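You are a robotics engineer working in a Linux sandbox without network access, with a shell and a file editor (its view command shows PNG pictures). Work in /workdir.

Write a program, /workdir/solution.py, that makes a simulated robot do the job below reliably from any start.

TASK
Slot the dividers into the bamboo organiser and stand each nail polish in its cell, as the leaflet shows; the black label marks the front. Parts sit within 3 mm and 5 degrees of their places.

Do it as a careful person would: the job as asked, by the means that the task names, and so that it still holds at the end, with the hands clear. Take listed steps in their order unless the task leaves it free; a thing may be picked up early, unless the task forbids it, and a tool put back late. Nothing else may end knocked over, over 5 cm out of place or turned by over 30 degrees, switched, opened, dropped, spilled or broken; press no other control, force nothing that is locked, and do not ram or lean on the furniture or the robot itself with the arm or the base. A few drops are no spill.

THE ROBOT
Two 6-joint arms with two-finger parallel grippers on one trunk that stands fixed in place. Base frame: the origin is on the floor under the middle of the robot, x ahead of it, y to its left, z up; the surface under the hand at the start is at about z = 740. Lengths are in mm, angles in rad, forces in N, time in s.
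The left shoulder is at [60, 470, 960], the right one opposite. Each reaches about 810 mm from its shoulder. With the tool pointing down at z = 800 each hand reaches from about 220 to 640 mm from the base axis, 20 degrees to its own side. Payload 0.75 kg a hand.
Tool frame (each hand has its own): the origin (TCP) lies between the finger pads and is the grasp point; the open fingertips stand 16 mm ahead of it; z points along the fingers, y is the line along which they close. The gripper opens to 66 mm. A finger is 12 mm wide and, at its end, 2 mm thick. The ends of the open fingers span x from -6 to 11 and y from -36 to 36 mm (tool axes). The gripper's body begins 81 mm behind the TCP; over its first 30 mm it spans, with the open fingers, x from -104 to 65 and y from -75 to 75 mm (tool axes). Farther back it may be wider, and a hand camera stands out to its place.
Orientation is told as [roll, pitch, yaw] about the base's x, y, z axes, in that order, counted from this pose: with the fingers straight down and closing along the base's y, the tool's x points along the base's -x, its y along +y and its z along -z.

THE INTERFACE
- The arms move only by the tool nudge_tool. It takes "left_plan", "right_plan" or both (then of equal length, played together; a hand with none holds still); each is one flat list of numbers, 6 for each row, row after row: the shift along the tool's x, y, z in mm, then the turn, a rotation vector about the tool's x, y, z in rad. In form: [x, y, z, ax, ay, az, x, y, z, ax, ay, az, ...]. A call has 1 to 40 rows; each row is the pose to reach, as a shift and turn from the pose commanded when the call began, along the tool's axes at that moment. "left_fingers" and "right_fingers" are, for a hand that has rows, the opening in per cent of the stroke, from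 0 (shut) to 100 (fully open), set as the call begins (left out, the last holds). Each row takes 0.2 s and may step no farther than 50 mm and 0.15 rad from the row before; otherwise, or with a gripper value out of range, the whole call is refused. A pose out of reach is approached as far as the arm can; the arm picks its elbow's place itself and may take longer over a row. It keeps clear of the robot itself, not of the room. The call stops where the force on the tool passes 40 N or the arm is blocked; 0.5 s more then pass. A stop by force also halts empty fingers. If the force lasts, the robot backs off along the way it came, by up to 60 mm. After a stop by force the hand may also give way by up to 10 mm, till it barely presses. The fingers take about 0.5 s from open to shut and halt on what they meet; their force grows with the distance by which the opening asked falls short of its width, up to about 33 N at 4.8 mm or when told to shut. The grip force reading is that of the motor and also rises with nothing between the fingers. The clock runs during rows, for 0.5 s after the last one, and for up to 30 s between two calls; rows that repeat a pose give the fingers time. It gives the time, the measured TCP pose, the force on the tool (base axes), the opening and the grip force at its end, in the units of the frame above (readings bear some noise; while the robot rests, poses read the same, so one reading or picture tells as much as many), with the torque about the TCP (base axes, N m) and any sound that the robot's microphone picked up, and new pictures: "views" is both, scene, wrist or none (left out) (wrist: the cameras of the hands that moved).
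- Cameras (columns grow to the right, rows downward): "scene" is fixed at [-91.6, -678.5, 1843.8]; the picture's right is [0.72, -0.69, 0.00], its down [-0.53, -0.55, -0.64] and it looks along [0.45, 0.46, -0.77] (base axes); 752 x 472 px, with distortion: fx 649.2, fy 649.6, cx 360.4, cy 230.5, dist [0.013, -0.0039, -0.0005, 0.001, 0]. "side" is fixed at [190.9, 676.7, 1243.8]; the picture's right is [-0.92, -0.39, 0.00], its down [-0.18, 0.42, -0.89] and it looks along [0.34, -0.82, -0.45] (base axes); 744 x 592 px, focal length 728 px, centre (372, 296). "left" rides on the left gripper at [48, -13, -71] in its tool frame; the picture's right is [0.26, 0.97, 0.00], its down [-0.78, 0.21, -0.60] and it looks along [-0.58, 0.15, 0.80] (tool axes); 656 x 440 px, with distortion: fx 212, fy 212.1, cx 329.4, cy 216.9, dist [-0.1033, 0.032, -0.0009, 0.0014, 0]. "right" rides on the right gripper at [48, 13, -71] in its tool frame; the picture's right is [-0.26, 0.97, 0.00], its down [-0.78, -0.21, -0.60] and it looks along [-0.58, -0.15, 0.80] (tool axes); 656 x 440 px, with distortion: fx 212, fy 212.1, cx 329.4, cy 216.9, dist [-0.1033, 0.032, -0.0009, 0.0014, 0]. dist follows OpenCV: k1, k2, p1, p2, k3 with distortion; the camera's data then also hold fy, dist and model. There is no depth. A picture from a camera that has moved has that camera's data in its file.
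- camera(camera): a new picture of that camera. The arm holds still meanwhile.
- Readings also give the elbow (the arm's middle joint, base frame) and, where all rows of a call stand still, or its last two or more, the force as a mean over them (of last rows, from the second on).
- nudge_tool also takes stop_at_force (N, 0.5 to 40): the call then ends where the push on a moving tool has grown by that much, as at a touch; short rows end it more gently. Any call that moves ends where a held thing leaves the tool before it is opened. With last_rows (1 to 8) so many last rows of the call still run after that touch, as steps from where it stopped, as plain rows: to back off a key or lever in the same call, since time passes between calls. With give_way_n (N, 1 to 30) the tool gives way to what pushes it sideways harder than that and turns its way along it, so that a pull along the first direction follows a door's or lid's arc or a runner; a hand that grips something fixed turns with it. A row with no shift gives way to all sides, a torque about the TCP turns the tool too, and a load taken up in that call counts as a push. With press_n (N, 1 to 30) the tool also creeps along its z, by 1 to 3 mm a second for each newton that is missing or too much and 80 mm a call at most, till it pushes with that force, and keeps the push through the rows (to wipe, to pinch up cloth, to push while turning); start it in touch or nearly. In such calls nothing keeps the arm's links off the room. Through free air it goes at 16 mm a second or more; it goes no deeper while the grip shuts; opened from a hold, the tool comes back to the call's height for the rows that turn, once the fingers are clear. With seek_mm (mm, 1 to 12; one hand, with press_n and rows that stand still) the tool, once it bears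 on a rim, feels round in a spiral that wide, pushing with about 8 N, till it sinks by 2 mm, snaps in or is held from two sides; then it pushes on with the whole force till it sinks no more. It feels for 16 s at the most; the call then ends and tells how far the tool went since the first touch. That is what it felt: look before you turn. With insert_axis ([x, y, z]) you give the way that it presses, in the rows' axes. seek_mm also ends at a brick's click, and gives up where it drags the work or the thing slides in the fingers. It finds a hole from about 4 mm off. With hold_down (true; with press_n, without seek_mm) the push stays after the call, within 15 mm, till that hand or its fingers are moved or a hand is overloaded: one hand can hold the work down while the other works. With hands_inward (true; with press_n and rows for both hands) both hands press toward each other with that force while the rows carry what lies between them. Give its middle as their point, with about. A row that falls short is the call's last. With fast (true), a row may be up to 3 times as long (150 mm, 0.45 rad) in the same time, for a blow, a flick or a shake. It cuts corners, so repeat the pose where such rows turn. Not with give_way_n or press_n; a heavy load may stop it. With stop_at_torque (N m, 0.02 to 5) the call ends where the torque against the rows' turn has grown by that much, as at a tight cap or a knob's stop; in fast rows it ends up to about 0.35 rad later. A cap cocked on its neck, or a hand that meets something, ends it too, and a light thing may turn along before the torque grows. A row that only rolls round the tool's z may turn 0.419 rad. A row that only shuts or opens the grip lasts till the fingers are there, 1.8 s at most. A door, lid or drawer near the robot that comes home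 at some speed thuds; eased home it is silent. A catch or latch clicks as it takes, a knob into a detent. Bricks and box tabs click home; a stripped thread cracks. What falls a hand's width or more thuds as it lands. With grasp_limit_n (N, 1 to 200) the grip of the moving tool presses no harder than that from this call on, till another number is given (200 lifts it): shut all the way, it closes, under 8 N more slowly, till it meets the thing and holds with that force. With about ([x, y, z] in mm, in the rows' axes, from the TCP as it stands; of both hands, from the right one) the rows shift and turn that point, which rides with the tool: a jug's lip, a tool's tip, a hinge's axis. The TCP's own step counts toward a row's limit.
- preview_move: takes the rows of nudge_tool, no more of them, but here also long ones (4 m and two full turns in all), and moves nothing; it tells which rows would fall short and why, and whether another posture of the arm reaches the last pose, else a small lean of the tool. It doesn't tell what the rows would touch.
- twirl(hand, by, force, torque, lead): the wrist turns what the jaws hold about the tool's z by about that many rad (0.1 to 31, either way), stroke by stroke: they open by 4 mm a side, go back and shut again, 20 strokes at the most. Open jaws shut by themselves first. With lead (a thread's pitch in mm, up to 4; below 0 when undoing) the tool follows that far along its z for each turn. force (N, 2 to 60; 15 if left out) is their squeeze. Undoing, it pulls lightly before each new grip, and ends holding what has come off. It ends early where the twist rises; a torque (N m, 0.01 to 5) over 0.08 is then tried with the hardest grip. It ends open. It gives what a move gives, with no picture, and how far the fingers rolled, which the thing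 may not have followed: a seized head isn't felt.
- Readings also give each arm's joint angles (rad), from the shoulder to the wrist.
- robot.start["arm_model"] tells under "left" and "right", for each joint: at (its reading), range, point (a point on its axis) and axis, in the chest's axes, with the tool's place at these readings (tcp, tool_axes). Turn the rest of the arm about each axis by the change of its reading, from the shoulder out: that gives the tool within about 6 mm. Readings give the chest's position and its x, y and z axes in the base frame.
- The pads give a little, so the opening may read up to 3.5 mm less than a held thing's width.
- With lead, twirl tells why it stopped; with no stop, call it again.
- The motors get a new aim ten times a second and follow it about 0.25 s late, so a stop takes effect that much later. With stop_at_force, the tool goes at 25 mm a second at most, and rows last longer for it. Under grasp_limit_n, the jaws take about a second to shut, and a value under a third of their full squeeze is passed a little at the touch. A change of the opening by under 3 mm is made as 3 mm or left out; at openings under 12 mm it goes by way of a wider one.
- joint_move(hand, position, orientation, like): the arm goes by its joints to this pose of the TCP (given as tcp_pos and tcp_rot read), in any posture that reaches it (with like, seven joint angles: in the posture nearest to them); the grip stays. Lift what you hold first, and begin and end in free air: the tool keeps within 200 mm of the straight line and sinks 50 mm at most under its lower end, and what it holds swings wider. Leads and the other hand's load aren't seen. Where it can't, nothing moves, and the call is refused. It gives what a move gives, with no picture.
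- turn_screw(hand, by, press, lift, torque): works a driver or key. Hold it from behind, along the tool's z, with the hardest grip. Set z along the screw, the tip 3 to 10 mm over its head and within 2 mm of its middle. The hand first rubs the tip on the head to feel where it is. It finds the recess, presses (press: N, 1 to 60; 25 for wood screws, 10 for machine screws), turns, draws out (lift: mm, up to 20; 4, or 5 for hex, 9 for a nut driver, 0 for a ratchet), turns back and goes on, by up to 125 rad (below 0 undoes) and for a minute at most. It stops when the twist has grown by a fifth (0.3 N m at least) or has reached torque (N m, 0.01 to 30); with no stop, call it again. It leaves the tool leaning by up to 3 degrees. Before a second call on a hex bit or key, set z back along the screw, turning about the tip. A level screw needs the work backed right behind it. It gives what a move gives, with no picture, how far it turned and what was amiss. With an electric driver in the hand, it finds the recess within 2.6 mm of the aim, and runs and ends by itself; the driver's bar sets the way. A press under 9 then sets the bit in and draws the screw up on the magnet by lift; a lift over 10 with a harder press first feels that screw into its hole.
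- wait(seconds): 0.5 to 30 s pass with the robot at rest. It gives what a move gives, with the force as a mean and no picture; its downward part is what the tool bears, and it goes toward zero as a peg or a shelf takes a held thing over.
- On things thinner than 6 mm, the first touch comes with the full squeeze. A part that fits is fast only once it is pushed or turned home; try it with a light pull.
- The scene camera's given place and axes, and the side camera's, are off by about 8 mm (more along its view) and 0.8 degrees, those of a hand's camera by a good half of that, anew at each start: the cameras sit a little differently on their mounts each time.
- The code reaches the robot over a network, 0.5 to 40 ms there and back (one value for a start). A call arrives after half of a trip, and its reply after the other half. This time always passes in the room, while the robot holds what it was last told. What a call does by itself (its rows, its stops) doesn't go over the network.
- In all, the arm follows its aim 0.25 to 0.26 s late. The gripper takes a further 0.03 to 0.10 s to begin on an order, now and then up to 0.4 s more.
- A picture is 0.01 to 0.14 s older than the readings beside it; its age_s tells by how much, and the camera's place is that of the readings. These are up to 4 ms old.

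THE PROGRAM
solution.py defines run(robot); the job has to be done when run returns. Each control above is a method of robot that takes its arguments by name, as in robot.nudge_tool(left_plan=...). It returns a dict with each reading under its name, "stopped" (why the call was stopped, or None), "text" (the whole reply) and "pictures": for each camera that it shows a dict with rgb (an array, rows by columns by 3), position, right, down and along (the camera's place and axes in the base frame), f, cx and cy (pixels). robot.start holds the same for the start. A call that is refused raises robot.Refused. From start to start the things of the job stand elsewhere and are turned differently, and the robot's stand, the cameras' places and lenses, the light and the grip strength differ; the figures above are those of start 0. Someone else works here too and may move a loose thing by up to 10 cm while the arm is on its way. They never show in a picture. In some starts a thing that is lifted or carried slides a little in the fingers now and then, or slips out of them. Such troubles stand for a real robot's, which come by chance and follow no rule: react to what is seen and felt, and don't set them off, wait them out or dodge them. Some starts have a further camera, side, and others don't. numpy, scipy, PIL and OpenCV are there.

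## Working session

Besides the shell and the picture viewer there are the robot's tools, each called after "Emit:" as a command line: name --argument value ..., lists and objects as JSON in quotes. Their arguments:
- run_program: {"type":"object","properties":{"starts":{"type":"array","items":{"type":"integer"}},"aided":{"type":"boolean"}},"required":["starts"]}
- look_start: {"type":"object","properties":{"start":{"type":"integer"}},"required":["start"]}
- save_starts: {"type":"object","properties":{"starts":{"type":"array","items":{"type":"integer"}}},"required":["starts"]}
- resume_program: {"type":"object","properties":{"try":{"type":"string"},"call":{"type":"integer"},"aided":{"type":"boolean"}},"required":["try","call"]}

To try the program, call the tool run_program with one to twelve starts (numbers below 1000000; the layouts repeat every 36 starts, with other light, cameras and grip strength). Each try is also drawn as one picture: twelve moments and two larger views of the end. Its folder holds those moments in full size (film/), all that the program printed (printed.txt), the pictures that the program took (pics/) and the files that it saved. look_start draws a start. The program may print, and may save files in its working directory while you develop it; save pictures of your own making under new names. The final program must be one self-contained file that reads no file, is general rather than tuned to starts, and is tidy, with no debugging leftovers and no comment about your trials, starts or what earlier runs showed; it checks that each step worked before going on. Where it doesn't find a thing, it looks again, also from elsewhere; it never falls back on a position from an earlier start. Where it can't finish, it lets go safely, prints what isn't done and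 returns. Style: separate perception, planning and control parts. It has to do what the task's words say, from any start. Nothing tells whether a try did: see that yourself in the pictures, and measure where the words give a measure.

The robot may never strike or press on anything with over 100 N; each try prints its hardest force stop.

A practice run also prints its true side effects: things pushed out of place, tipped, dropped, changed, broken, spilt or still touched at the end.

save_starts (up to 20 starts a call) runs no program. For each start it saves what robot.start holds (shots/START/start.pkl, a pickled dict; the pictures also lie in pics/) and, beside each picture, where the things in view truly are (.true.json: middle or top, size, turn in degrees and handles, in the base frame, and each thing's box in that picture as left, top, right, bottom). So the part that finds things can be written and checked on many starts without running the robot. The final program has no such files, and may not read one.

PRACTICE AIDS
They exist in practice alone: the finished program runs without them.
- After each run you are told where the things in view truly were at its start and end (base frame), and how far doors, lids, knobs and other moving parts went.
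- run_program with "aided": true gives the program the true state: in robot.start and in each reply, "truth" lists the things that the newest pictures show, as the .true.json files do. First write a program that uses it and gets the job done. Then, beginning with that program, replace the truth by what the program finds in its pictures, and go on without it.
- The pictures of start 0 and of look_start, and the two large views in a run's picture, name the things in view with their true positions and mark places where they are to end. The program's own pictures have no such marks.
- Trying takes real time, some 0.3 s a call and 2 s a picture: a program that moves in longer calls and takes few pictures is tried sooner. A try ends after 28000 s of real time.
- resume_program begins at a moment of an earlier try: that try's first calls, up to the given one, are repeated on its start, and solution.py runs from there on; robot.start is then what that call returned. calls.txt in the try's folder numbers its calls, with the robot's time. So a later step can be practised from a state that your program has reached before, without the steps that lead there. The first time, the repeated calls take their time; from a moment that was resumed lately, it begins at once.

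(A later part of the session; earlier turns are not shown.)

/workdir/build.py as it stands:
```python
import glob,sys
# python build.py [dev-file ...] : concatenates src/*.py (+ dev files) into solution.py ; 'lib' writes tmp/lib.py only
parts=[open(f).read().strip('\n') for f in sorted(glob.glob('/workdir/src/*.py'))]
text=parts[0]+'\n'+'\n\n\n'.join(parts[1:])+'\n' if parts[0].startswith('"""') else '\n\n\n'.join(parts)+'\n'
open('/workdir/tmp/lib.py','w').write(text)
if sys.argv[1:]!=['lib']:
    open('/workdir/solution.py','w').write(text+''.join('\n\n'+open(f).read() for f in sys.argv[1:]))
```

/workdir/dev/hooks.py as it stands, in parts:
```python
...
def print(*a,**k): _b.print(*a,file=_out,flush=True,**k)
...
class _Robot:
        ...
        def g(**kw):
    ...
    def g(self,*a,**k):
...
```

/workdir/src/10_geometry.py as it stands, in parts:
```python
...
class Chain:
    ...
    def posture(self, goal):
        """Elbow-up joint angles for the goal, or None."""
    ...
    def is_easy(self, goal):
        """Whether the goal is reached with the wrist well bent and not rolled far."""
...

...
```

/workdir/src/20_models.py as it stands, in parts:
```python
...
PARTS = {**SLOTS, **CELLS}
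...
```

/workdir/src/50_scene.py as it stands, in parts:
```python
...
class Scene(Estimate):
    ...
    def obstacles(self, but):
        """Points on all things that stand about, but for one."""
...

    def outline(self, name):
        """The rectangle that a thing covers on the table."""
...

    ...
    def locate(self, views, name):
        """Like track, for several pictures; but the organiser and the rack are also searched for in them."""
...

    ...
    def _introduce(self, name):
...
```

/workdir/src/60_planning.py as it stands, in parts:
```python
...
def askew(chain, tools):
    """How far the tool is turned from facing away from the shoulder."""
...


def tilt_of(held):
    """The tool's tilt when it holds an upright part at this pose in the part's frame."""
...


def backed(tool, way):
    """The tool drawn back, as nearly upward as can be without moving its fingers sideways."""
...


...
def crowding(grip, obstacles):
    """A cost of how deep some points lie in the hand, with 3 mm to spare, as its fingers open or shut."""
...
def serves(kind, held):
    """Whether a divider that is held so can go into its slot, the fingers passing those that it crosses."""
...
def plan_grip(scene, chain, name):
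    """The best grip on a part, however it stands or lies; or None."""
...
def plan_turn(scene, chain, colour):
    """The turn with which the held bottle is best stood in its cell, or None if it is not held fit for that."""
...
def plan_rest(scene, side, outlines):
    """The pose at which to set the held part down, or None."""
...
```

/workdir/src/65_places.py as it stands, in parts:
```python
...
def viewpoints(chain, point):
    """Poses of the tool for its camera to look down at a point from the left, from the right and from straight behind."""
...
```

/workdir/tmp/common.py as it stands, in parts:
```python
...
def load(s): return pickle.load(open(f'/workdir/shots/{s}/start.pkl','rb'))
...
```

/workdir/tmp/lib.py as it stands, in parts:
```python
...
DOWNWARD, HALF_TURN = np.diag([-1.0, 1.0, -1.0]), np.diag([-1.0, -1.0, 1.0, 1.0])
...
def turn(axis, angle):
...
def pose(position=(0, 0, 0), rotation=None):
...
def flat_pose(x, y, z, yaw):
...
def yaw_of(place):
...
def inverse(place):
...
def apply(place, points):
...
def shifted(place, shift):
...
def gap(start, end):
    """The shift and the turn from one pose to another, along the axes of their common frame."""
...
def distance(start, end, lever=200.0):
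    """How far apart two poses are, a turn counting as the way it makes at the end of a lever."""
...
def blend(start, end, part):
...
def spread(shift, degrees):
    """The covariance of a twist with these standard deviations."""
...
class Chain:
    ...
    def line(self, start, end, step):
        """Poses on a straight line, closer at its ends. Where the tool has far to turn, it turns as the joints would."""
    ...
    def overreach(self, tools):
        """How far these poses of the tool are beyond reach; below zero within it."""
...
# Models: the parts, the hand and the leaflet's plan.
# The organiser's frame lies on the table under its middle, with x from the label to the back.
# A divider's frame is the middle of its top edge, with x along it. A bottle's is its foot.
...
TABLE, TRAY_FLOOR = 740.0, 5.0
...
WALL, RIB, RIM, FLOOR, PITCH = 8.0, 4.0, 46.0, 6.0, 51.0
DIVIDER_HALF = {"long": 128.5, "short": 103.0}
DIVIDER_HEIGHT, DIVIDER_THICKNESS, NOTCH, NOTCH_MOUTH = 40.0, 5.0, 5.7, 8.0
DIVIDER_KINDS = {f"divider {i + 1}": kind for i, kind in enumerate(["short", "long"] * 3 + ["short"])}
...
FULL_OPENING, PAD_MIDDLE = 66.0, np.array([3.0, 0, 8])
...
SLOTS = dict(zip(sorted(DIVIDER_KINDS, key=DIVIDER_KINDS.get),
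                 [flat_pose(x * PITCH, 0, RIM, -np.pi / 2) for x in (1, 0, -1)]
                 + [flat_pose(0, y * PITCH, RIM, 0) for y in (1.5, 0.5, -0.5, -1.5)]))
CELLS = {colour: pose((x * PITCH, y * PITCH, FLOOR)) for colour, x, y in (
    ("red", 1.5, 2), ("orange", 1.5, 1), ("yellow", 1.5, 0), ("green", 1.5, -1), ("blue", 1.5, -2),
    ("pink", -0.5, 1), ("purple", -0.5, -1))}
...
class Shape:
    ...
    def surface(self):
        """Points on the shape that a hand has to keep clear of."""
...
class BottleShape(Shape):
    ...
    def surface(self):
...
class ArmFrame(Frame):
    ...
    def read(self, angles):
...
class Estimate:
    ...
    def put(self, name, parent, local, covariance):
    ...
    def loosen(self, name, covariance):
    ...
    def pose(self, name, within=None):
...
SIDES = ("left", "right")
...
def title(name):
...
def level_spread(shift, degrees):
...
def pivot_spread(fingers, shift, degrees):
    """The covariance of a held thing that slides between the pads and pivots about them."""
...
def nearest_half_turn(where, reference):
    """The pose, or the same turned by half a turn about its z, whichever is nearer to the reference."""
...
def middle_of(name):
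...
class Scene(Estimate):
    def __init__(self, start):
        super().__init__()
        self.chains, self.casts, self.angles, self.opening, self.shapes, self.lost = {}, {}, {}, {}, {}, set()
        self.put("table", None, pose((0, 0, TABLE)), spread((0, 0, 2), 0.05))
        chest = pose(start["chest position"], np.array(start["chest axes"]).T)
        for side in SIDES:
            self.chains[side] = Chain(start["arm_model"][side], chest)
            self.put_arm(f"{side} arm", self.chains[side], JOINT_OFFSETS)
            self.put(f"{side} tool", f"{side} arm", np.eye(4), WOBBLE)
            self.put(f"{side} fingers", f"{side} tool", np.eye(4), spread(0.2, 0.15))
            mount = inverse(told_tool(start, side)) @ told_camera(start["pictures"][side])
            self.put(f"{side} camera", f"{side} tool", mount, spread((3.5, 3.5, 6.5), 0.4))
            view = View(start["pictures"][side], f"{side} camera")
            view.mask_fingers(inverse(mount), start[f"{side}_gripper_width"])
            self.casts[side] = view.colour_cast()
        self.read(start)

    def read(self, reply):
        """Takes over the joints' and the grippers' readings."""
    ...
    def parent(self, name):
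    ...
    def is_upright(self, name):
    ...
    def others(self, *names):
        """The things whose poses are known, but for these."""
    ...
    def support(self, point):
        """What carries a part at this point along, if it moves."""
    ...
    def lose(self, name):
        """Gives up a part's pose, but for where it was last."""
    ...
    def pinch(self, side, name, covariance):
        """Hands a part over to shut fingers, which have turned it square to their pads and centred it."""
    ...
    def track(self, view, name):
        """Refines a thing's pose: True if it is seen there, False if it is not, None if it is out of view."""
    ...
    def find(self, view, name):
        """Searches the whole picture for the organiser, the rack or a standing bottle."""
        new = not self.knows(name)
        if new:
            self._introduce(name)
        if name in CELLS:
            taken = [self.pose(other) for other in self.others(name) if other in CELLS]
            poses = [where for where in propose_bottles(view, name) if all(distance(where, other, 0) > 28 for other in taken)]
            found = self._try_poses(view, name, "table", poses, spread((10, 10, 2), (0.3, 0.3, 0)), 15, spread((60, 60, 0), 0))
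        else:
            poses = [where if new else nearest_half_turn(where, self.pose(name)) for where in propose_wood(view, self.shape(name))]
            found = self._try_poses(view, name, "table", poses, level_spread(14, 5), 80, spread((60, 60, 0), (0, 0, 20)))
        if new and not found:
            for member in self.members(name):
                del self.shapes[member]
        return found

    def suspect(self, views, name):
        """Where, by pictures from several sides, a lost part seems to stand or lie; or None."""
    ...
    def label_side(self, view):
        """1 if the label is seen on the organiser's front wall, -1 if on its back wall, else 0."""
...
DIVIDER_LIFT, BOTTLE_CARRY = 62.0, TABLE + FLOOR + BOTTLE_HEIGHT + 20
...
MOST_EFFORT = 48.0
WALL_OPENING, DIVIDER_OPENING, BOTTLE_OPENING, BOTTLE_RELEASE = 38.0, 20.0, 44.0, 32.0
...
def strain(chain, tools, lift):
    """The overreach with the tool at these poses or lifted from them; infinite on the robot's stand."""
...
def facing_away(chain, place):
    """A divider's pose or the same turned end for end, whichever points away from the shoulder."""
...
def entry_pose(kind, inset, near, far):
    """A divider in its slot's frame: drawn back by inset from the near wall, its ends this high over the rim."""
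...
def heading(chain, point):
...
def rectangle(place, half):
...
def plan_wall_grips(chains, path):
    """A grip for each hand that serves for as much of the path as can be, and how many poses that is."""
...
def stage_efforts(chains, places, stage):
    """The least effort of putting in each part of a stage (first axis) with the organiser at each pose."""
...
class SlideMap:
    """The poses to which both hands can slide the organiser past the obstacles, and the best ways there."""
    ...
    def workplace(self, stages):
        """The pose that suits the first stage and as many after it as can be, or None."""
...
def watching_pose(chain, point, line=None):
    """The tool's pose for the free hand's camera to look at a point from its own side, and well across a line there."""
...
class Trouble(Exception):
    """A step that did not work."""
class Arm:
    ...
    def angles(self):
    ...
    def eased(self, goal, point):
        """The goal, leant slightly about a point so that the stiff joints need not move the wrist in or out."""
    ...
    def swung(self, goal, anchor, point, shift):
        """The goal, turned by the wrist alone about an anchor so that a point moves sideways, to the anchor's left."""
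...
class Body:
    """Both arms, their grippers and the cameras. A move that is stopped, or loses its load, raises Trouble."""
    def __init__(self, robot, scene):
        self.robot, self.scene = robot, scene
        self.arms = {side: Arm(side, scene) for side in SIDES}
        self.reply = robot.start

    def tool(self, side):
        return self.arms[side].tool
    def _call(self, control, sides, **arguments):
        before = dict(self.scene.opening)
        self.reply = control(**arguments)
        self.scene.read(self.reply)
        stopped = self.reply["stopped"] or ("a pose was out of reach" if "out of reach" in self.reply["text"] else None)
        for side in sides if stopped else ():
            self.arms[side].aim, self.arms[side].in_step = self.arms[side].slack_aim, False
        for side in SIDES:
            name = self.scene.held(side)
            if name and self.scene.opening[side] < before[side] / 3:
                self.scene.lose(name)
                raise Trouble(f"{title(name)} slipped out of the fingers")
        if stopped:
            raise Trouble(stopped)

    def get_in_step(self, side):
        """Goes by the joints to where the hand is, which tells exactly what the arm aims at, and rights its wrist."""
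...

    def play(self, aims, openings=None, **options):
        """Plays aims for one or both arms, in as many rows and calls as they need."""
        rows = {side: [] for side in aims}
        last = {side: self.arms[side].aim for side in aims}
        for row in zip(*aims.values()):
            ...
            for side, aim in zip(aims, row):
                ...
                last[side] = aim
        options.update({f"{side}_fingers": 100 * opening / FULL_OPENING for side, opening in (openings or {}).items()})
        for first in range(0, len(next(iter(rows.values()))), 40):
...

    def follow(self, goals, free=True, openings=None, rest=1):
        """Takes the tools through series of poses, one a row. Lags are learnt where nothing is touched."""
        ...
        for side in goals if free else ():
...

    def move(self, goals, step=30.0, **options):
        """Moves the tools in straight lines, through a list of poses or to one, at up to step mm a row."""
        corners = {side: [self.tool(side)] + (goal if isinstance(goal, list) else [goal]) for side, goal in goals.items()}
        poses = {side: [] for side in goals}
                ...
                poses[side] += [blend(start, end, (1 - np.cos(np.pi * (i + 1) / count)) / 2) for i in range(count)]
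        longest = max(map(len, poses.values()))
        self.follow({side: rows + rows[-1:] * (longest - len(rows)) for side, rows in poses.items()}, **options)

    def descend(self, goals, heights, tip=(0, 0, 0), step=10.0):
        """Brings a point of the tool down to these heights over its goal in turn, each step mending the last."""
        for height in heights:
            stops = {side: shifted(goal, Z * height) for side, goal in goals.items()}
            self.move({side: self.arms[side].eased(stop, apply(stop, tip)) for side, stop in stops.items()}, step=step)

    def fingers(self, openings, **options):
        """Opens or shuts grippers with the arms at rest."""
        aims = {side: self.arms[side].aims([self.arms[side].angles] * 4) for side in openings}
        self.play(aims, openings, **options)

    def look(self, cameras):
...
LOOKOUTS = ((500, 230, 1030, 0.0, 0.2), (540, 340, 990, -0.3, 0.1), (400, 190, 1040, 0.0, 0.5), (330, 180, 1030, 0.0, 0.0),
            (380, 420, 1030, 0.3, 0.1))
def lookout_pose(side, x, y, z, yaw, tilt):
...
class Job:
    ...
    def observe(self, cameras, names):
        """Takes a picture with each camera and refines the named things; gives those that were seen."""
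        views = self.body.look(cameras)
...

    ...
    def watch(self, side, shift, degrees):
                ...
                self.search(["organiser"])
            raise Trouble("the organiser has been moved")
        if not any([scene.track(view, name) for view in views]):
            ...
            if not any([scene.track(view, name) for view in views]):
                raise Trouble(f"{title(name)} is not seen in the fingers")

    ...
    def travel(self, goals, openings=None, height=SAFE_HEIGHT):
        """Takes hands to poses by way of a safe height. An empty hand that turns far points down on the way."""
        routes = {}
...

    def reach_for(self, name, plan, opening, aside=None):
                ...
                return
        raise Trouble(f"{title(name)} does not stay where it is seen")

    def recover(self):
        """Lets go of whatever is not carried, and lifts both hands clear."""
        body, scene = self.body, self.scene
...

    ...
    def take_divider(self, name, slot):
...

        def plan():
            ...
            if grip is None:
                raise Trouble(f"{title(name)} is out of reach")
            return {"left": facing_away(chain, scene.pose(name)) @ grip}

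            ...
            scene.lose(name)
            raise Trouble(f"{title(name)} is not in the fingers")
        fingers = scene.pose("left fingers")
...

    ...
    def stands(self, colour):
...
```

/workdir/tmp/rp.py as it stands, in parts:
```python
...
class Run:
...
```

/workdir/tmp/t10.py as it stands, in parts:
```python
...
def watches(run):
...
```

```bash
cd /workdir && python - <<'E'
p='src/70_control.py'; s=open(p).read()
s=s.replace('''        self.reply = robot.start

''','''        self.shut = dict.fromkeys(SIDES, False)

''')
s=s.replace('''        self.reply = control(**arguments)
        self.scene.read(self.reply)
        stopped = self.reply["stopped"] or ("a pose was out of reach" if "out of reach" in self.reply["text"] else None)
''','''        reply = control(**arguments)
        self.scene.read(reply)
        stopped = reply["stopped"] or ("a pose was out of reach" if "out of reach" in reply["text"] else None)
''')
a=s.index('        options.update({f"{side}_fingers"'); b=s.index('    def follow(')
s=s[:a]+'''        for side, opening in (openings or {}).items():
            options[f"{side}_fingers"], self.shut[side] = float(min(100 * opening / FULL_OPENING, 100)), opening == 0
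        for first in range(0, len(next(iter(rows.values()))), 40):
            before = {side: self.arms[side].aim for side in aims}
            plans = {f"{side}_plan": self.arms[side].rows(rows[side][first:first + 40]) for side in aims}
            try:
                self._call(self.robot.nudge_tool, aims, **plans, **options)
            except self.robot.Refused as refusal:
                for side in aims:
                    self.arms[side].aim = before[side]
                raise Trouble(f"a move was refused: {refusal}") from refusal

'''+s[b:]
s=s.replace('''    def play(self, aims, openings=None, **options):
        """Plays aims for one or both arms, in as many rows and calls as they need."""
        rows = {side: [] for side in aims}
''','''    def play(self, aims, openings=None):
        """Plays aims for one or both arms, in as many rows and calls as they need."""
        rows, options = {side: [] for side in aims}, {}
''')
a=s.index('        corners = {side: [self.tool(side)]'); b=s.index('        longest = max(')
s=s[:a]+'''        poses = {}
        for side, goal in goals.items():
            corners = [self.tool(side)] + (goal if isinstance(goal, list) else [goal])
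            poses[side] = [place for start, end in zip(corners, corners[1:]) for place in self.arms[side].chain.line(start, end, step)]
'''+s[b:]
s=s.replace("stops = {side: shifted(goal, Z * height) for side, goal in goals.items()}","stops = {side: backed(goal, height) for side, goal in goals.items()}")
s=s.replace('''    def fingers(self, openings, **options):''','''    def fingers(self, openings):''').replace("        self.play(aims, openings, **options)\n","        self.play(aims, openings)\n")
open(p,'w').write(s)
E
rm src/80_job.py
cat > src/80_worker.py <<'E'
# --------------------------------------------------------------------------------------------------
# Control, part 2: looking for things, reaching for them, taking them and setting them down.
# The left hand handles the dividers and the right hand the bottles; the free hand's camera watches.
# --------------------------------------------------------------------------------------------------

SAFE_HEIGHT = TABLE + 130
HELD_DIVIDER, HELD_BOTTLE = spread((1.5, 0.3, 1.2), (0.7, 0.7, 0.3)), spread((2, 2, 1.5), (1.5, 1.5, 0))


def hand_for(name):
    return "right" if name in CELLS else "left"


def other_hand(side):
    return "right" if side == "left" else "left"


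class Worker:
    def __init__(self, robot):
        self.scene = Scene(robot.start)
        self.body = Body(robot, self.scene)
        self.tray = None

    # Looking

    def observe(self, cameras, names):
        """Takes a picture with each camera and refines the named things; gives those that were seen."""
        views = self.body.look(cameras)
        return {name for view in views for name in names if self.scene.track(view, name)}

    def go_to_lookout(self, lookout):
        free = [side for side in SIDES if not self.scene.held(side)]
        self.travel({side: lookout_pose(side, *lookout) for side in free}, dict.fromkeys(free, FULL_OPENING))

    def search(self, names):
        """Looks from one lookout after another until each of the named things has been seen twice at one place."""
        scene, sightings = self.scene, dict.fromkeys(names, 0)
        for lookout in LOOKOUTS * 2:
            self.go_to_lookout(lookout)
            for side, view in zip(SIDES, self.body.look(SIDES)):
                for name in names:
                    if sightings[name] and scene.track(view, name):
                        sightings[name] += 1
                    elif sightings[name] < 2 and (name == "organiser" or side == hand_for(name)) and scene.find(view, name):
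                        sightings[name] = 1
            if min(sightings.values()) >= 2:
                return
        raise Trouble("not found: " + ", ".join(title(name) for name in names if sightings[name] < 2))

    def tour(self, side, stations):
        """Yields a picture from each pose of one hand, while the other keeps out of the way."""
        for tool in stations:
            self.travel({side: tool, other_hand(side): lookout_pose(other_hand(side), *LOOKOUTS[-1])}, {side: FULL_OPENING})
            view, = self.body.look([side])
            self.scene.locate([view], "organiser")
            self.scene.track(view, "rack")
            yield view

    def seek(self, name):
        """Looks for a lost part, round where it was last and then from afar, until two pictures agree on its pose."""
        scene, side, suspected = self.scene, hand_for(name), None
        point = np.r_[apply(scene.pose(name), middle_of(name))[:2], TABLE + 25]
        for afar in (False, False, True, False):
            stations = [] if afar else viewpoints(scene.chains[side], point)
            views = []
            for view in self.tour(side, stations if len(stations) > 1 else [lookout_pose(side, *lookout) for lookout in LOOKOUTS]):
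                if name not in scene.lost and scene.track(view, name):
                    return
                scene.lose(name)
                scene.find(view, name, suspected)
                views.append(view)
            suspected = scene.suspect(views, name)
            point = point if suspected is None else apply(suspected, middle_of(name))
        scene.lose(name)
        raise Trouble(f"{title(name)} is not to be found")

    def expect(self, cameras, name):
        """Makes sure where a thing is, and first what carries it. Its neighbours are brought up to date on the way."""
        scene, views = self.scene, self.body.look(cameras)
        holder = scene.parent(name) if name in PARTS else name
        if holder != "table" and scene.locate(views, holder) is False:
            self.search([holder])
        elif name in PARTS and scene.locate(views, name) is False:
            raise Trouble(f"{title(name)} is not where it was")
        elif name in CELLS:
            for other in scene.others(name):
                if other in CELLS and distance(scene.pose(other), scene.pose(name), 0) < 120:
                    scene.locate(views, other)

    def see_held(self, side, views, shift, degrees):
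        """Sees how a part lies in the fingers, in which it may have slid and pivoted by about so much."""
        scene, name = self.scene, self.scene.held(side)
        for size in ((shift, degrees), (10, 10), (10, 25)):
            scene.loosen(name, pivot_spread(scene.pose(f"{side} fingers", name), *size))
            if scene.locate(views, name):
                return
        raise Trouble(f"{title(name)} is not seen in the fingers")

    def watch(self, side, shift, degrees):
        """Looks from both hands at the organiser and at what this hand holds."""
        scene, before = self.scene, self.scene.pose("organiser")
        scene.loosen("organiser", level_spread(1.0, 0.3))
        views = self.body.look([other_hand(side), side])
        if not scene.locate(views, "organiser"):
            self.search(["organiser"])
        elif distance(before, scene.pose("organiser")) < 20:
            return self.see_held(side, views, shift, degrees)
        raise Trouble("the organiser has been moved")

    def watcher(self, side, point, line=None):
        """The goal of the free hand for watching this one at work at a point."""
        other = other_hand(side)
        tool = watching_pose(self.scene.chains[other], point, line)
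        return {other: lookout_pose(other, *LOOKOUTS[-1]) if tool is None else tool}

    def outlines(self, but=None):
        """What is covered of the table, the organiser aside."""
        loose = [name for name in self.scene.others(but) if name in PARTS and self.scene.parent(name) == "table"]
        return [self.tray] + [self.scene.outline(name) for name in ["rack"] + loose]

    # Moving

    def raised(self, side, place, rise):
        """The pose lifted, and leant away from the shoulder by as little as keeps it within reach."""
        chain, goal = self.scene.chains[side], shifted(place, Z * rise)
        axis = turn(Z, heading(chain, goal[:3, 3])) @ -Y
        leant = (pose(goal[:3, 3], turn(axis, angle) @ goal[:3, :3]) for angle in np.radians(np.arange(0, 40)))
        return next((place for place in leant if chain.overreach(place) < 0), goal)

    def lift(self, sides, rise, **options):
        self.body.move({side: self.raised(side, self.body.tool(side), rise) for side in sides}, **options)

    def travel(self, goals, openings=None, height=SAFE_HEIGHT):
        """Takes hands to poses by way of a safe height."""
        routes = {}
        for side, goal in goals.items():
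            start = self.body.tool(side)
            far = np.linalg.norm(gap(start, goal)[[0, 1, 3, 4, 5]] * (1, 1, 100, 100, 100)) > 15
            routes[side] = [self.raised(side, place, height - place[2, 3]) for place in (start, goal)
                            if far and place[2, 3] < height - 3] + [goal]
        self.body.move(routes, openings=openings)

    def reach_for(self, name, plan, watcher):
        """Brings open fingers down round a thing, following it if it is moved. The plan gives each hand's grip."""
        scene, body = self.scene, self.body
        for _ in range(4):
            before, grips = scene.pose(name), plan()
            self.travel({**watcher, **{side: self.raised(side, backed(grip.tool, 65), 0) for side, grip in grips.items()}},
                        {**dict.fromkeys(watcher, FULL_OPENING), **{side: grip.opening for side, grip in grips.items()}})
            for heights in ((28,), (10, 0)):
                self.expect(list(grips), name)
                goals = {side: scene.pose(name) @ inverse(before) @ grip.tool for side, grip in grips.items()}
                if distance(before, scene.pose(name)) > 15 or any(distance(body.tool(side), goals[side]) > 150 for side in goals):
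                    break
                body.descend(goals, heights)
            else:
                return grips
        raise Trouble(f"{title(name)} does not stay where it is seen")

    def close_on(self, name, grips):
        """Shuts the fingers and makes sure that they hold something as wide as was planned."""
        self.body.fingers(dict.fromkeys(grips, 0))
        if not all(max(grip.width - 6, 1.5) < self.scene.opening[side] < grip.width + 3 for side, grip in grips.items()):
            raise Trouble(f"{title(name)} is not in the fingers")

    def take(self, name):
        """Takes hold of a part. If that fails, the part has to be looked for anew."""
        scene, side = self.scene, hand_for(name)

        def plan():
            grip = plan_grip(scene, scene.chains[side], name)
            if grip is None:
                raise Trouble(f"{title(name)} is out of reach")
            return {side: grip}

        goal = scene.pose("organiser") @ PARTS[name]
        points = [np.r_[place[:2, 3], TABLE + RIM + 15] for place in (goal, scene.pose(name))]
        nearest = min(points, key=lambda point: abs(point[1] - scene.chains[other_hand(side)].shoulder[1]))
        try:
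            self.close_on(name, self.reach_for(name, plan, self.watcher(side, nearest, goal[:3, 0] if name in SLOTS else None)))
        except Trouble:
            scene.lose(name)
            raise
        scene.pinch(side, name, HELD_BOTTLE if name in CELLS else HELD_DIVIDER)

    def carrying_height(self, side, clear):
        """The tool's height at which what it holds hangs this far over the table."""
        name = self.scene.held(side)
        return TABLE + clear + self.body.tool(side)[2, 3] - apply(self.scene.pose(name), self.scene.shapes[name].surface())[:, 2].min()

    def set_down(self, side):
        """Sets the held part down where it can be taken better."""
        scene, body, name = self.scene, self.body, self.scene.held(side)
        for _ in range(3):
            rest = plan_rest(scene, side, self.outlines(name) + [scene.outline("organiser")])
            if rest is None:
                raise Trouble(f"there is no place to set {title(name)} down")
            tool, point = rest @ scene.pose(f"{side} tool", name), apply(rest, middle_of(name))
            self.travel({side: self.raised(side, tool, 45), **self.watcher(side, point + Z * 40, None if name in CELLS else rest[:3, 0])},
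                        height=self.carrying_height(side, 130))
            views = body.look([other_hand(side), side])
            for holder in ("organiser", "rack"):
                scene.locate(views, holder)
            self.see_held(side, views, 6, 5)
            if distance(tool, rest @ scene.pose(f"{side} tool", name)) < 25:
                break
        tool = rest @ scene.pose(f"{side} tool", name)
        body.move({side: shifted(tool, Z * 12)}, step=10)
        body.move({side: shifted(tool, Z * -3)}, step=4, free=False)
        scene.place(name, scene.support(name, rest), rest, spread(4, (3, 3, 0 if name in CELLS else 3)))
        self.let_go(side, scene.opening[side] + 16)

    def let_go(self, side, opening, rise=75):
        self.body.fingers({side: opening})
        self.body.move({side: self.raised(side, backed(self.body.tool(side), rise), 0)}, step=15)

    def recover(self):
        """Lets go of whatever is not carried, and lifts both hands clear."""
        body, scene = self.body, self.scene
        shut = [side for side in SIDES if body.shut[side] and not scene.held(side)]
        if shut:
            body.fingers({side: scene.opening[side] + 14 for side in shut})
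        for side in SIDES:
            height = TABLE + 280 if body.arms[side].flipped else SAFE_HEIGHT
            if body.tool(side)[2, 3] < height - 15:
                self.lift([side], height - body.tool(side)[2, 3], step=15, free=False)
        for side in SIDES:
            if body.arms[side].flipped or not body.arms[side].in_step:
                body.get_in_step(side)
E
cat > src/90_job.py <<'E'
# --------------------------------------------------------------------------------------------------
# Control, part 3: the job, step by step. A step starts from what the scene holds, checks its result
# and raises Trouble if that is amiss; the hands are then made safe and the step is tried again.
# --------------------------------------------------------------------------------------------------

TRIES, TRIES_PER_HOLD = 12, 4
INSET, SLOPE = 3.0, 16.0
TOLERANCE = 2.8


class Job(Worker):
    def __init__(self, robot):
        super().__init__(robot)
        self.undone, self.pushed, self.tries_with_hold = list(PARTS), set(), 0

    # The organiser

    def survey(self):
        """Finds all things, and by its label the organiser's front."""
        scene = self.scene
        self.search(["organiser", "rack", *CELLS])
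        feet = np.array([scene.pose(colour)[:2, 3] for colour in CELLS])
        self.tray = rectangle(pose((*(feet.max(0) + feet.min(0)) / 2, 0)), np.ptp(feet, axis=0) / 2 + 41)
        for lookout in LOOKOUTS[2:]:
            self.go_to_lookout(lookout)
            votes = sum(scene.label_side(view) for view in self.body.look(SIDES) if scene.locate([view], "organiser"))
            if votes < 0:
                scene.place("organiser", "table", scene.pose("organiser") @ HALF_TURN, level_spread(5, 2))
            if votes:
                return
        raise Trouble("the organiser's label is not seen")

    def slide_map(self):
        return SlideMap(self.scene.chains, self.scene.pose("organiser"), self.outlines())

    def slide(self, goal):
        """Takes the organiser by its side walls and slides it over the table."""
        body, scene = self.body, self.scene

        def route():
            path = self.slide_map().path(goal)
            holds, count = plan_wall_grips(scene.chains, path)
            if count < 2:
                raise Trouble("there is no free way for the organiser")
            return path[:count], {side: Grip(scene.pose("organiser") @ hold, WALL_OPENING, WALL + RIB) for side, hold in holds.items()}

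        for _ in range(4):
            if distance(scene.pose("organiser"), goal) < 10:
                return
            grips = self.reach_for("organiser", lambda: route()[1], {})
            path = route()[0]
            self.close_on("organiser", grips)
            holds = {side: scene.pose(f"{side} tool", "organiser") for side in SIDES}
            places = [blend(a, b, part) for a, b in zip([scene.pose("organiser"), *path[1:]], path[1:]) for part in (0.5, 1)]
            try:
                body.follow({side: [place @ holds[side] for place in places] for side in SIDES}, free=False, rest=2)
            finally:
                moved = blend(*[body.tool(side) @ inverse(holds[side]) for side in SIDES], 0.5)
                scene.place("organiser", "table", flat_pose(*moved[:2, 3], path[0][2, 3], yaw_of(moved)), level_spread(5, 2))
            body.fingers(dict.fromkeys(SIDES, WALL_OPENING))
            self.lift(SIDES, 70)
            self.expect(SIDES, "organiser")
        raise Trouble("the organiser does not slide to where it is wanted")

    def prepare(self, stages):
        """Slides the organiser to where the first of these stages can be done, unless it stands well."""
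        if stage_efforts(self.scene.chains, self.scene.pose("organiser"), stages[0]).max() > MOST_EFFORT:
            goal = self.slide_map().workplace(stages)
            if goal is None:
                raise Trouble("there is no place for the organiser within reach")
            self.slide(goal)

    def hold(self, name, stages):
        """Has a part in hand. A hold with which too many tries have failed is given up."""
        if self.scene.held(hand_for(name)) != name:
            self.prepare(stages)
            self.take(name)
            self.tries_with_hold = 0
        self.tries_with_hold += 1
        if self.tries_with_hold > TRIES_PER_HOLD:
            self.take_anew(name)

    def take_anew(self, name):
        self.set_down(hand_for(name))
        raise Trouble(f"{title(name)} cannot be brought to its place as it is held")

    # Dividers. Their slot is given in the organiser's frame, with its x pointing away from the shoulder.

    def misfit(self, name, slot):
        """A divider's two bottom corners in its slot's frame: how far along it, sideways and over the rim they are."""
        ends = np.outer((-1, 1), X * DIVIDER_HALF[DIVIDER_KINDS[name]])
        place = nearest_half_turn(self.scene.pose(name, "organiser"), slot)
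        return (apply(inverse(slot) @ place, ends - Z * DIVIDER_HEIGHT) - ends).T

    def is_in_grooves(self, name):
        along, aside, above = self.misfit(name, SLOTS[name])
        return self.scene.is_upright(name) and np.abs(along).max() < 10 and np.abs(aside).max() < 4 and above.max() < -5

    def entry(self, name, slot, inset, near, far):
        """The tool's pose that holds the divider at its slot: so far from the near wall, its ends this high."""
        return self.scene.pose("organiser") @ slot @ entry_pose(DIVIDER_KINDS[name], inset, near, far) @ self.scene.pose("left tool", name)

    def hover(self, name, slot):
        """Brings the held divider over its slot, near end low, and sees how it lies in the fingers."""
        scene, place = self.scene, self.scene.pose("organiser") @ slot
        for _ in range(4):
            tools = np.array([self.entry(name, slot, *spot) for spot in ((INSET, 0, SLOPE), (0, -DIVIDER_HEIGHT, -DIVIDER_HEIGHT))])
            if not serves(DIVIDER_KINDS[name], scene.pose("left tool", name)) or strain(scene.chains["left"], tools, 0).max() > 0:
                self.take_anew(name)
            above = self.entry(name, slot, INSET, 24, 24 + SLOPE)
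            self.travel({"left": self.raised("left", above, 10), **self.watcher("left", place[:3, 3] + Z * 15, place[:3, 0])},
                        height=self.carrying_height("left", RIM + 35))
            self.body.move({"left": self.raised("left", above, 0)}, step=8)
            self.watch("left", 6, 4)
            if (np.abs(self.misfit(name, slot) - [(INSET, INSET), (0, 0), (24, 24 + SLOPE)]).max() < 8
                    and serves(DIVIDER_KINDS[name], scene.pose("left tool", name))):
                return
        raise Trouble(f"{title(name)} does not come over its slot")

    def feel_in(self, name, start, end, way, swing, swings, offset=0.0):
        """Moves the held divider while swinging one of its ends from side to side, so that this finds its groove."""
        arm, corner = self.body.arms["left"], X * way * DIVIDER_HALF[DIVIDER_KINDS[name]] - Z * DIVIDER_HEIGHT
        held, goals = self.scene.pose(name, "left tool"), []
        for part in np.linspace(0, 1, 6 * swings + 1)[1:]:
            tool = blend(start, end, part)
            point, anchor = apply(tool @ held, [corner, corner * (-1, 1, 1)])
            goals.append(arm.swung(tool, anchor, point, way * offset + swing * np.sin(swings * np.pi * part)))
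        self.body.follow({"left": goals}, free=False)

    def enter_near_groove(self, name, slot):
        """Sets the near end into its groove and draws it against the wall."""
        for height in (12, 4):
            tool = self.entry(name, slot, INSET, height, height + SLOPE)
            corner = apply(tool @ self.scene.pose(name, "left tool"), (-DIVIDER_HALF[DIVIDER_KINDS[name]], 0, -DIVIDER_HEIGHT))
            tool = self.body.arms["left"].eased(tool, corner)
            self.body.move({"left": tool}, step=6)
        inside, along = shifted(tool, -12 * Z), (self.scene.pose("organiser") @ slot)[:3, 0]
        self.feel_in(name, tool, inside, -1, 3.0, 3)
        self.feel_in(name, inside, shifted(inside, -4 * Z - (INSET + 2.5) * along), -1, 1.5, 2)
        self.watch("left", 0.7, 3)
        if self.misfit(name, slot)[2, 0] > -3:
            raise Trouble(f"{title(name)} does not find its first groove")

    def enter_far_groove(self, name, slot):
        """Lowers the far end, the near one staying against the wall."""
        near, far = np.minimum(self.misfit(name, slot)[2], (-7, 4))
        start, end = self.entry(name, slot, -1.5, near, far), self.entry(name, slot, -4, near, min(far - 6, -10))
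        self.body.move({"left": start}, step=5, free=False)
        self.feel_in(name, start, end, 1, 3.0, 5, -self.misfit(name, slot)[1, 1])
        self.watch("left", 0.7, 3)
        if self.misfit(name, slot)[2].max() > -2.5:
            raise Trouble(f"{title(name)} does not find its second groove")

    def push_home(self, name, slot):
        """Levels the divider in its grooves and pushes it down, the harder the more it sticks; then lets go."""
        body, scene = self.body, self.scene
        depth, floor = min(self.misfit(name, slot)[2].min(), -12), -DIVIDER_HEIGHT
        body.move({"left": [self.entry(name, slot, -1, z, z) for z in (depth, floor - 4)]}, step=6, free=False)
        for beyond in (12, 22):
            if self.misfit(name, slot)[2].mean() > floor + 1:
                body.move({"left": self.raised("left", self.entry(name, slot, -1, floor, floor), -beyond)}, step=6, free=False)
        scene.place(name, "organiser", scene.pose(name), spread((0.6, 0.4, 3), (0.3, 1.5, 0.2)))
        scene.loosen("organiser", level_spread(1.5, 0.5))
        self.let_go("left", DIVIDER_OPENING)

    def fit_divider(self, name):
        """Puts a divider in. One that sticks in its grooves is pushed once more, and after that drawn out again."""
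        scene = self.scene
        if name in scene.lost:
            self.seek(name)
        started = not scene.held("left") and self.is_in_grooves(name)
        if started and self.check(name):
            return
        self.hold(name, ["long", "short", "bottles"][DIVIDER_KINDS[name] == "short":])
        slot = inverse(scene.pose("organiser")) @ facing_away(scene.chains["left"], scene.pose("organiser") @ SLOTS[name])
        if started and name not in self.pushed:
            self.pushed.add(name)
        else:
            self.pushed.discard(name)
            if self.body.tool("left")[2, 3] < TABLE + RIM + 40:
                self.lift(["left"], DIVIDER_LIFT, step=15)
            self.hover(name, slot)
            self.enter_near_groove(name, slot)
            self.enter_far_groove(name, slot)
        self.push_home(name, slot)
        if not self.check(name):
            raise Trouble(f"{title(name)} does not go all the way down")

    # Bottles

    def put_bottle(self, colour):
        """Lowers the held bottle into the middle of its cell and lets go."""
        body, scene = self.body, self.scene
        turned = plan_turn(scene, scene.chains["right"], colour)
        if turned is None:
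            self.take_anew(colour)

        def tool_at(height):
            return scene.pose("organiser") @ CELLS[colour] @ pose(Z * height) @ turned @ scene.pose("right tool", colour)

        watcher = self.watcher("right", apply(scene.pose("organiser") @ CELLS[colour], Z * (RIM + 9)))
        self.travel({"right": tool_at(RIM + 22), **watcher}, height=self.carrying_height("right", FLOOR + BOTTLE_LIFT))
        body.move({"right": tool_at(RIM + 12)}, step=10)
        self.watch("right", 5, 3)
        if distance(body.tool("right"), tool_at(RIM + 12), 60) > 12:
            raise Trouble(f"{title(colour)} is not over its cell")
        for heights in ((RIM - 3, 22, 11, 2.5), (16, 9, 2.5), (16, 9, 2.5)):
            body.descend({"right": tool_at(0)}, heights, scene.pose(colour, "right tool")[:3, 3])
            foot = scene.pose(colour, "organiser")[:2, 3]
            if np.linalg.norm(foot - CELLS[colour][:2, 3]) < 1.1:
                break
        scene.put(colour, "organiser", flat_pose(*foot, FLOOR, yaw_of(turned)), spread((2, 2, 0.3), (0.5, 0.5, 0)))
        self.let_go("right", BOTTLE_RELEASE)

    def stand_bottle(self, colour):
        if colour in self.scene.lost:
            self.seek(colour)
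        if not self.scene.held("right") and self.error(colour) < 10 and self.check(colour):
            return
        self.hold(colour, ["bottles"])
        self.put_bottle(colour)
        if not self.check(colour):
            raise Trouble(f"{title(colour)} is not in the middle of its cell")

    # Checks

    def error(self, name):
        """How far a part is from its place. For a divider in its grooves that is how high it still stands."""
        if name in CELLS:
            return distance(self.scene.pose(name, "organiser"), CELLS[name], 0) if self.scene.is_upright(name) else np.inf
        return self.misfit(name, SLOTS[name])[2].max() + DIVIDER_HEIGHT if self.is_in_grooves(name) else np.inf

    def check(self, name):
        """Whether both hands' cameras see a part well within the tolerance of its place."""
        if name not in self.observe([other_hand(hand_for(name)), hand_for(name)], ["organiser", name]):
            self.scene.lose(name)
            raise Trouble(f"{title(name)} is not seen at its place")
        good = self.error(name) < (2.0 if name in CELLS else 2.5)
        if good and name in SLOTS:
            self.scene.put(name, "organiser", SLOTS[name], spread((0.3, 0.2, 0.1), 0.1))
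        return good

    def inspect(self, names):
        """Looks at the organiser from three sides; gives those of the parts that are not seen at their places."""
        scene, side, seen = self.scene, hand_for(names[0]), set()
        for name in names:
            scene.loosen(name, spread((2, 2, 0), 0) if name in CELLS else spread((0, 0, 1.5), (0, 0.5, 0)))
        for view in self.tour(side, viewpoints(scene.chains[side], apply(scene.pose("organiser"), Z * RIM))):
            seen |= {name for name in names if scene.track(view, name)}
        amiss = [name for name in names if name not in seen or self.error(name) > TOLERANCE]
        for name in names:
            if name in SLOTS and name not in amiss:
                scene.put(name, "organiser", SLOTS[name], spread((0.3, 0.2, 0.1), 0.1))
        return amiss

    # The whole job

    def attempt(self, step, *arguments, tries=TRIES):
        for count in range(1, tries + 1):
            try:
                self.recover()
                return step(*arguments)
            except Trouble:
                if count == tries:
                    raise

    def put_all(self, step, names, home=None):
        """Puts parts in, slides the organiser home if that is given, and mends what an inspection then shows."""
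        amiss = names
        for _ in range(3):
            for name in amiss:
                self.attempt(step, name)
                self.undone.remove(name)
            try:
                if home is not None:
                    self.attempt(self.slide, home, tries=4)
            except Trouble as trouble:
                print("The organiser is not back where it stood:", trouble)
            amiss = self.attempt(self.inspect, names)
            self.undone += amiss
            if not amiss:
                return
        raise Trouble("not all parts stay in their places")

    def do(self):
        self.attempt(self.survey, tries=3)
        home = self.scene.pose("organiser")
        self.put_all(self.fit_divider, list(SLOTS))
        self.put_all(self.stand_bottle, list(CELLS), home)

    def withdraw(self):
        """Sets down what is still held, and takes both hands up and away."""
        for side in SIDES:
            if self.scene.held(side):
                self.set_down(side)
        self.go_to_lookout(LOOKOUTS[-1])


def run(robot):
    job = Job(robot)
    try:
        job.do()
    except Trouble as trouble:
        print(f"Stopped: {trouble}. Not in place:", ", ".join(map(title, job.undone)) or "nothing that is known")
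    try:
        job.attempt(job.withdraw, tries=3)
    except Trouble as trouble:
        print("The hands could not be taken clear:", trouble)
E
cat > src/00_head.py <<'E'
"""Slots seven dividers into a bamboo organiser and stands seven nail polishes in their cells.

The hands' cameras find the organiser, the rack of dividers and the bottles. Edge models of these are fitted to
the pictures, and one Kalman filter turns the fits into the parts' poses and the soft arms' true poses. Both hands
slide the organiser within easy reach, the left hand puts the dividers in, the right hand the bottles, and both
slide it back. Each step is checked in pictures and tried again if it fails; dropped parts are looked for.
"""
E
python build.py lib && cd tmp && python -c "import lib" && wc lib.py
```

```text
  2228  13772 115645 lib.py
```

```bash
cd /workdir && cat > tmp/fake.py <<'E'
from rp import *
import time
L=pickle.load(open('/workdir/tmp/layouts.pkl','rb'))
B={'blue':(-76,-223),'orange':(-12,-223),'purple':(52,-223),'green':(116,-223),'yellow':(-76,-297),'pink':(-12,-297),'red':(52,-297)}
START=Run('023_start47').start()
class FR: start=START
def fake(s):
    o,rk,ry=L[s]; job=Job(FR); sc=job.scene; z=np.zeros((6,6))
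    for n in ['organiser','rack',*CELLS]: sc._introduce(n)
    sc.place('organiser','table',flat_pose(*o,740,0),z); sc.place('rack','table',flat_pose(*rk,740,ry if abs(ry)<0.3 else np.radians(ry)),z)
    for c,b in B.items(): sc.place(c,'table',pose((o[0]+b[0],o[1]+b[1],745)),z)
    F=np.array([sc.pose(c)[:2,3] for c in CELLS]); job.tray=rectangle(pose((*(F.max(0)+F.min(0))/2,0)),np.ptp(F,axis=0)/2+41)
    return job,sc
def fake_hold(sc,side,name,grip):
    ch=sc.chains[side]; q=ch.posture(grip.tool); sc.angles[side]=q; sc.frames[side+' arm'].read(q); sc.opening[side]=grip.width-0.5
    sc.pinch(side,name,np.zeros((6,6)))
def show(name,sc,g):
    if g is None: return 'NONE'
    h=inverse(sc.pose(name))@g.tool; t=tilt_of(h); c=crowding(g,sc.obstacles(name))
    if name in CELLS: return '%.0f/a%.0f%s'%(np.degrees(t),np.degrees(askew(sc.chains['right'],g.tool)),'/c%.0f'%c if c>0 else '')
    return '%.0f/%.0f/d%.0f%s'%(np.degrees(t),h[0,3]*np.sign(h[1,1])-(5-h[2,3])*np.sin(t),-h[2,3],'/c%.0f'%c if c>0 else '')
E
cat > tmp/plans.py <<'E'
from fake import *
seen=set(); z=np.zeros((6,6))
for s in L:
    if (len(sys.argv)>1 and str(s) not in sys.argv[1:]) or (len(sys.argv)==1 and tuple(L[s][0]) in seen and L[s][0][1]>-100): continue
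    seen.add(tuple(L[s][0])); job,sc=fake(s); ch=sc.chains; home=sc.pose('organiser'); out='%d %s'%(s,L[s][0]); t0=time.time()
    for name in PARTS:
        stages=['bottles'] if name in CELLS else ['long','short','bottles'][DIVIDER_KINDS[name]=='short':]
        if stage_efforts(ch,sc.pose('organiser'),stages[0]).max()>MOST_EFFORT:
            M=job.slide_map(); p=M.path(M.workplace(stages)); sc.place('organiser','table',p[-1],z); out+=' ->(%.0f,%.0f,%.0f)'%(*p[-1][:2,3],np.degrees(yaw_of(p[-1])))
        side=hand_for(name); g=plan_grip(sc,ch[side],name); out+=' '+show(name,sc,g)
        if g is not None:
            fake_hold(sc,side,name,g)
            if name in CELLS:
                t=plan_turn(sc,ch[side],name); out+='>X' if t is None else '>%.0f'%np.degrees(yaw_of(t))
            elif not serves(DIVIDER_KINDS[name],sc.pose('left tool',name)): out+='>X'
        sc.put(name,'organiser',PARTS[name],z)
    print(out,'%.0fs'%(time.time()-t0),len(viewpoints(ch['right'],apply(home,Z*RIM))),len(viewpoints(ch['left'],apply(sc.pose('organiser'),Z*RIM))),flush=True)
print([[ch[s].is_easy(lookout_pose(s,*l)) for l in LOOKOUTS] for s in SIDES])
E
cd tmp && python plans.py
```

```text
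0 [540.0, -140.0] ->(328,-72,15) 10/-26/d10 10/-0/d10 10/-0/d10 ->(296,-8,0) 25/-25/d15 10/-26/d15 10/-26/d15 10/-26/d15 25/a57>0 20/a37>0 20/a45>0 20/a10>0 20/a25>0 20/a36>0 20/a19>0 3s 3 3
1 [np.float64(590.0), np.float64(-90.0)] ->(328,-16,-10) 10/-26/d10 10/-0/d10 -0/0/d15 15/-26/d15 10/-25/d15 10/-26/d15 20/-25/d15 25/a52>0 20/a33>0 20/a40>0 30/a6>0 20/a21>0 20/a31>0 20/a15>0 3s 3 3
2 [590.0, 60.0] ->(312,-8,-5) -0/0/d15 -0/0/d15 -0/0/d15 10/-25/d15 10/-26/d15 10/-26/d15 15/-25/d15 25/a38>0 20/a19>0 20/a23>0 42/a15/c23>0 20/a6>0 20/a26>0 30/a22>0 2s 3 3
3 [np.float64(540.0), np.float64(-40.0)] ->(328,-16,-10) 10/-0/d10 -0/0/d15 -0/0/d15 10/-26/d15 10/-26/d15 10/-25/d15 20/-25/d15 25/a46>0 20/a36>0 20/a42>0 20/a1>0 20/a23>0 20/a34>0 20/a9>0 2s 3 3
5 [540.0, -90.0] ->(328,-24,-15) 10/-0/d10 -0/0/d15 -0/0/d15 10/-25/d15 10/-26/d15 10/-25/d15 20/-25/d15 25/a51>0 20/a31>0 20/a38>0 20/a15>0 20/a19>0 20/a40>0 20/a24>0 2s 3 3
9 [540.0, -140.0] ->(344,-72,30) 10/-0/d10 10/-0/d10 15/0/d10/c7 ->(352,-80,-35) 15/-25/d15 10/-26/d15 15/-26/d15 30/-26/d10 20/a46>0 20/a37>0 20/a45>0 20/a20>0 20/a25>0 20/a46>0 20/a29>0 3s 3 3
11 [540.0, 10.0] ->(312,-8,-5) -0/0/d15 -0/0/d15 -0/0/d15 10/-26/d15 10/-26/d15 10/-26/d15 15/-25/d15 25/a41>0 20/a31>0 20/a26>0 25/a7>0 20/a8>0 20/a29>0 20/a4>0 2s 3 3
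13 [590.0, -40.0] ->(328,-16,-10) 15/-0/d10/c7 10/-0/d10 -0/0/d15 15/-26/d15 10/-26/d15 10/-25/d15 20/-25/d15 25/a47>0 20/a28>0 20/a34>0 34/a8>0 20/a5>0 20/a36>0 20/a10>0 2s 3 3
15 [np.float64(590.0), np.float64(10.0)] ->(328,-16,-10) 10/0/d10 -0/0/d15 -0/0/d15 10/-26/d15 10/-26/d15 10/-25/d15 20/-26/d15 25/a43>0 20/a24>0 20/a28>0 42/a22/c0>0 20/a0>0 20/a31>0 25/a26>0 3s 3 3
26 [540.0, -140.0] ->(328,-88,20) 10/-26/d10 15/0/d10/c7 15/0/d10/c7 ->(368,-144,-65) 34/-26/d10 30/-25/d10 30/-26/d10 34/-26/d10 20/a46>0 20/a47>0 20/a45>0 20/a30>0 20/a35>0 20/a56>0 20/a49>0 3s 3 3
30 [540.0, 60.0] ->(312,-8,-10) -0/0/d15 -0/0/d15 -0/0/d15 10/-26/d15 10/-25/d15 10/-25/d15 10/-25/d15 25/a36>0 20/a27>0 20/a30>0 30/a7>0 20/a3>0 20/a34>0 20/a0>0 2s 3 3
31 [540.0, -140.0] ->(344,-56,30) 10/-26/d10 10/0/d10 10/-0/d10 ->(296,-8,0) 20/-26/d15 10/-26/d15 10/-26/d15 10/-26/d15 25/a57>0 20/a37>0 20/a45>0 20/a10>0 20/a25>0 20/a36>0 20/a19>0 3s 3 3
[[np.True_, np.True_, np.True_, np.True_, np.True_], [np.True_, np.True_, np.True_, np.True_, np.True_]]
```

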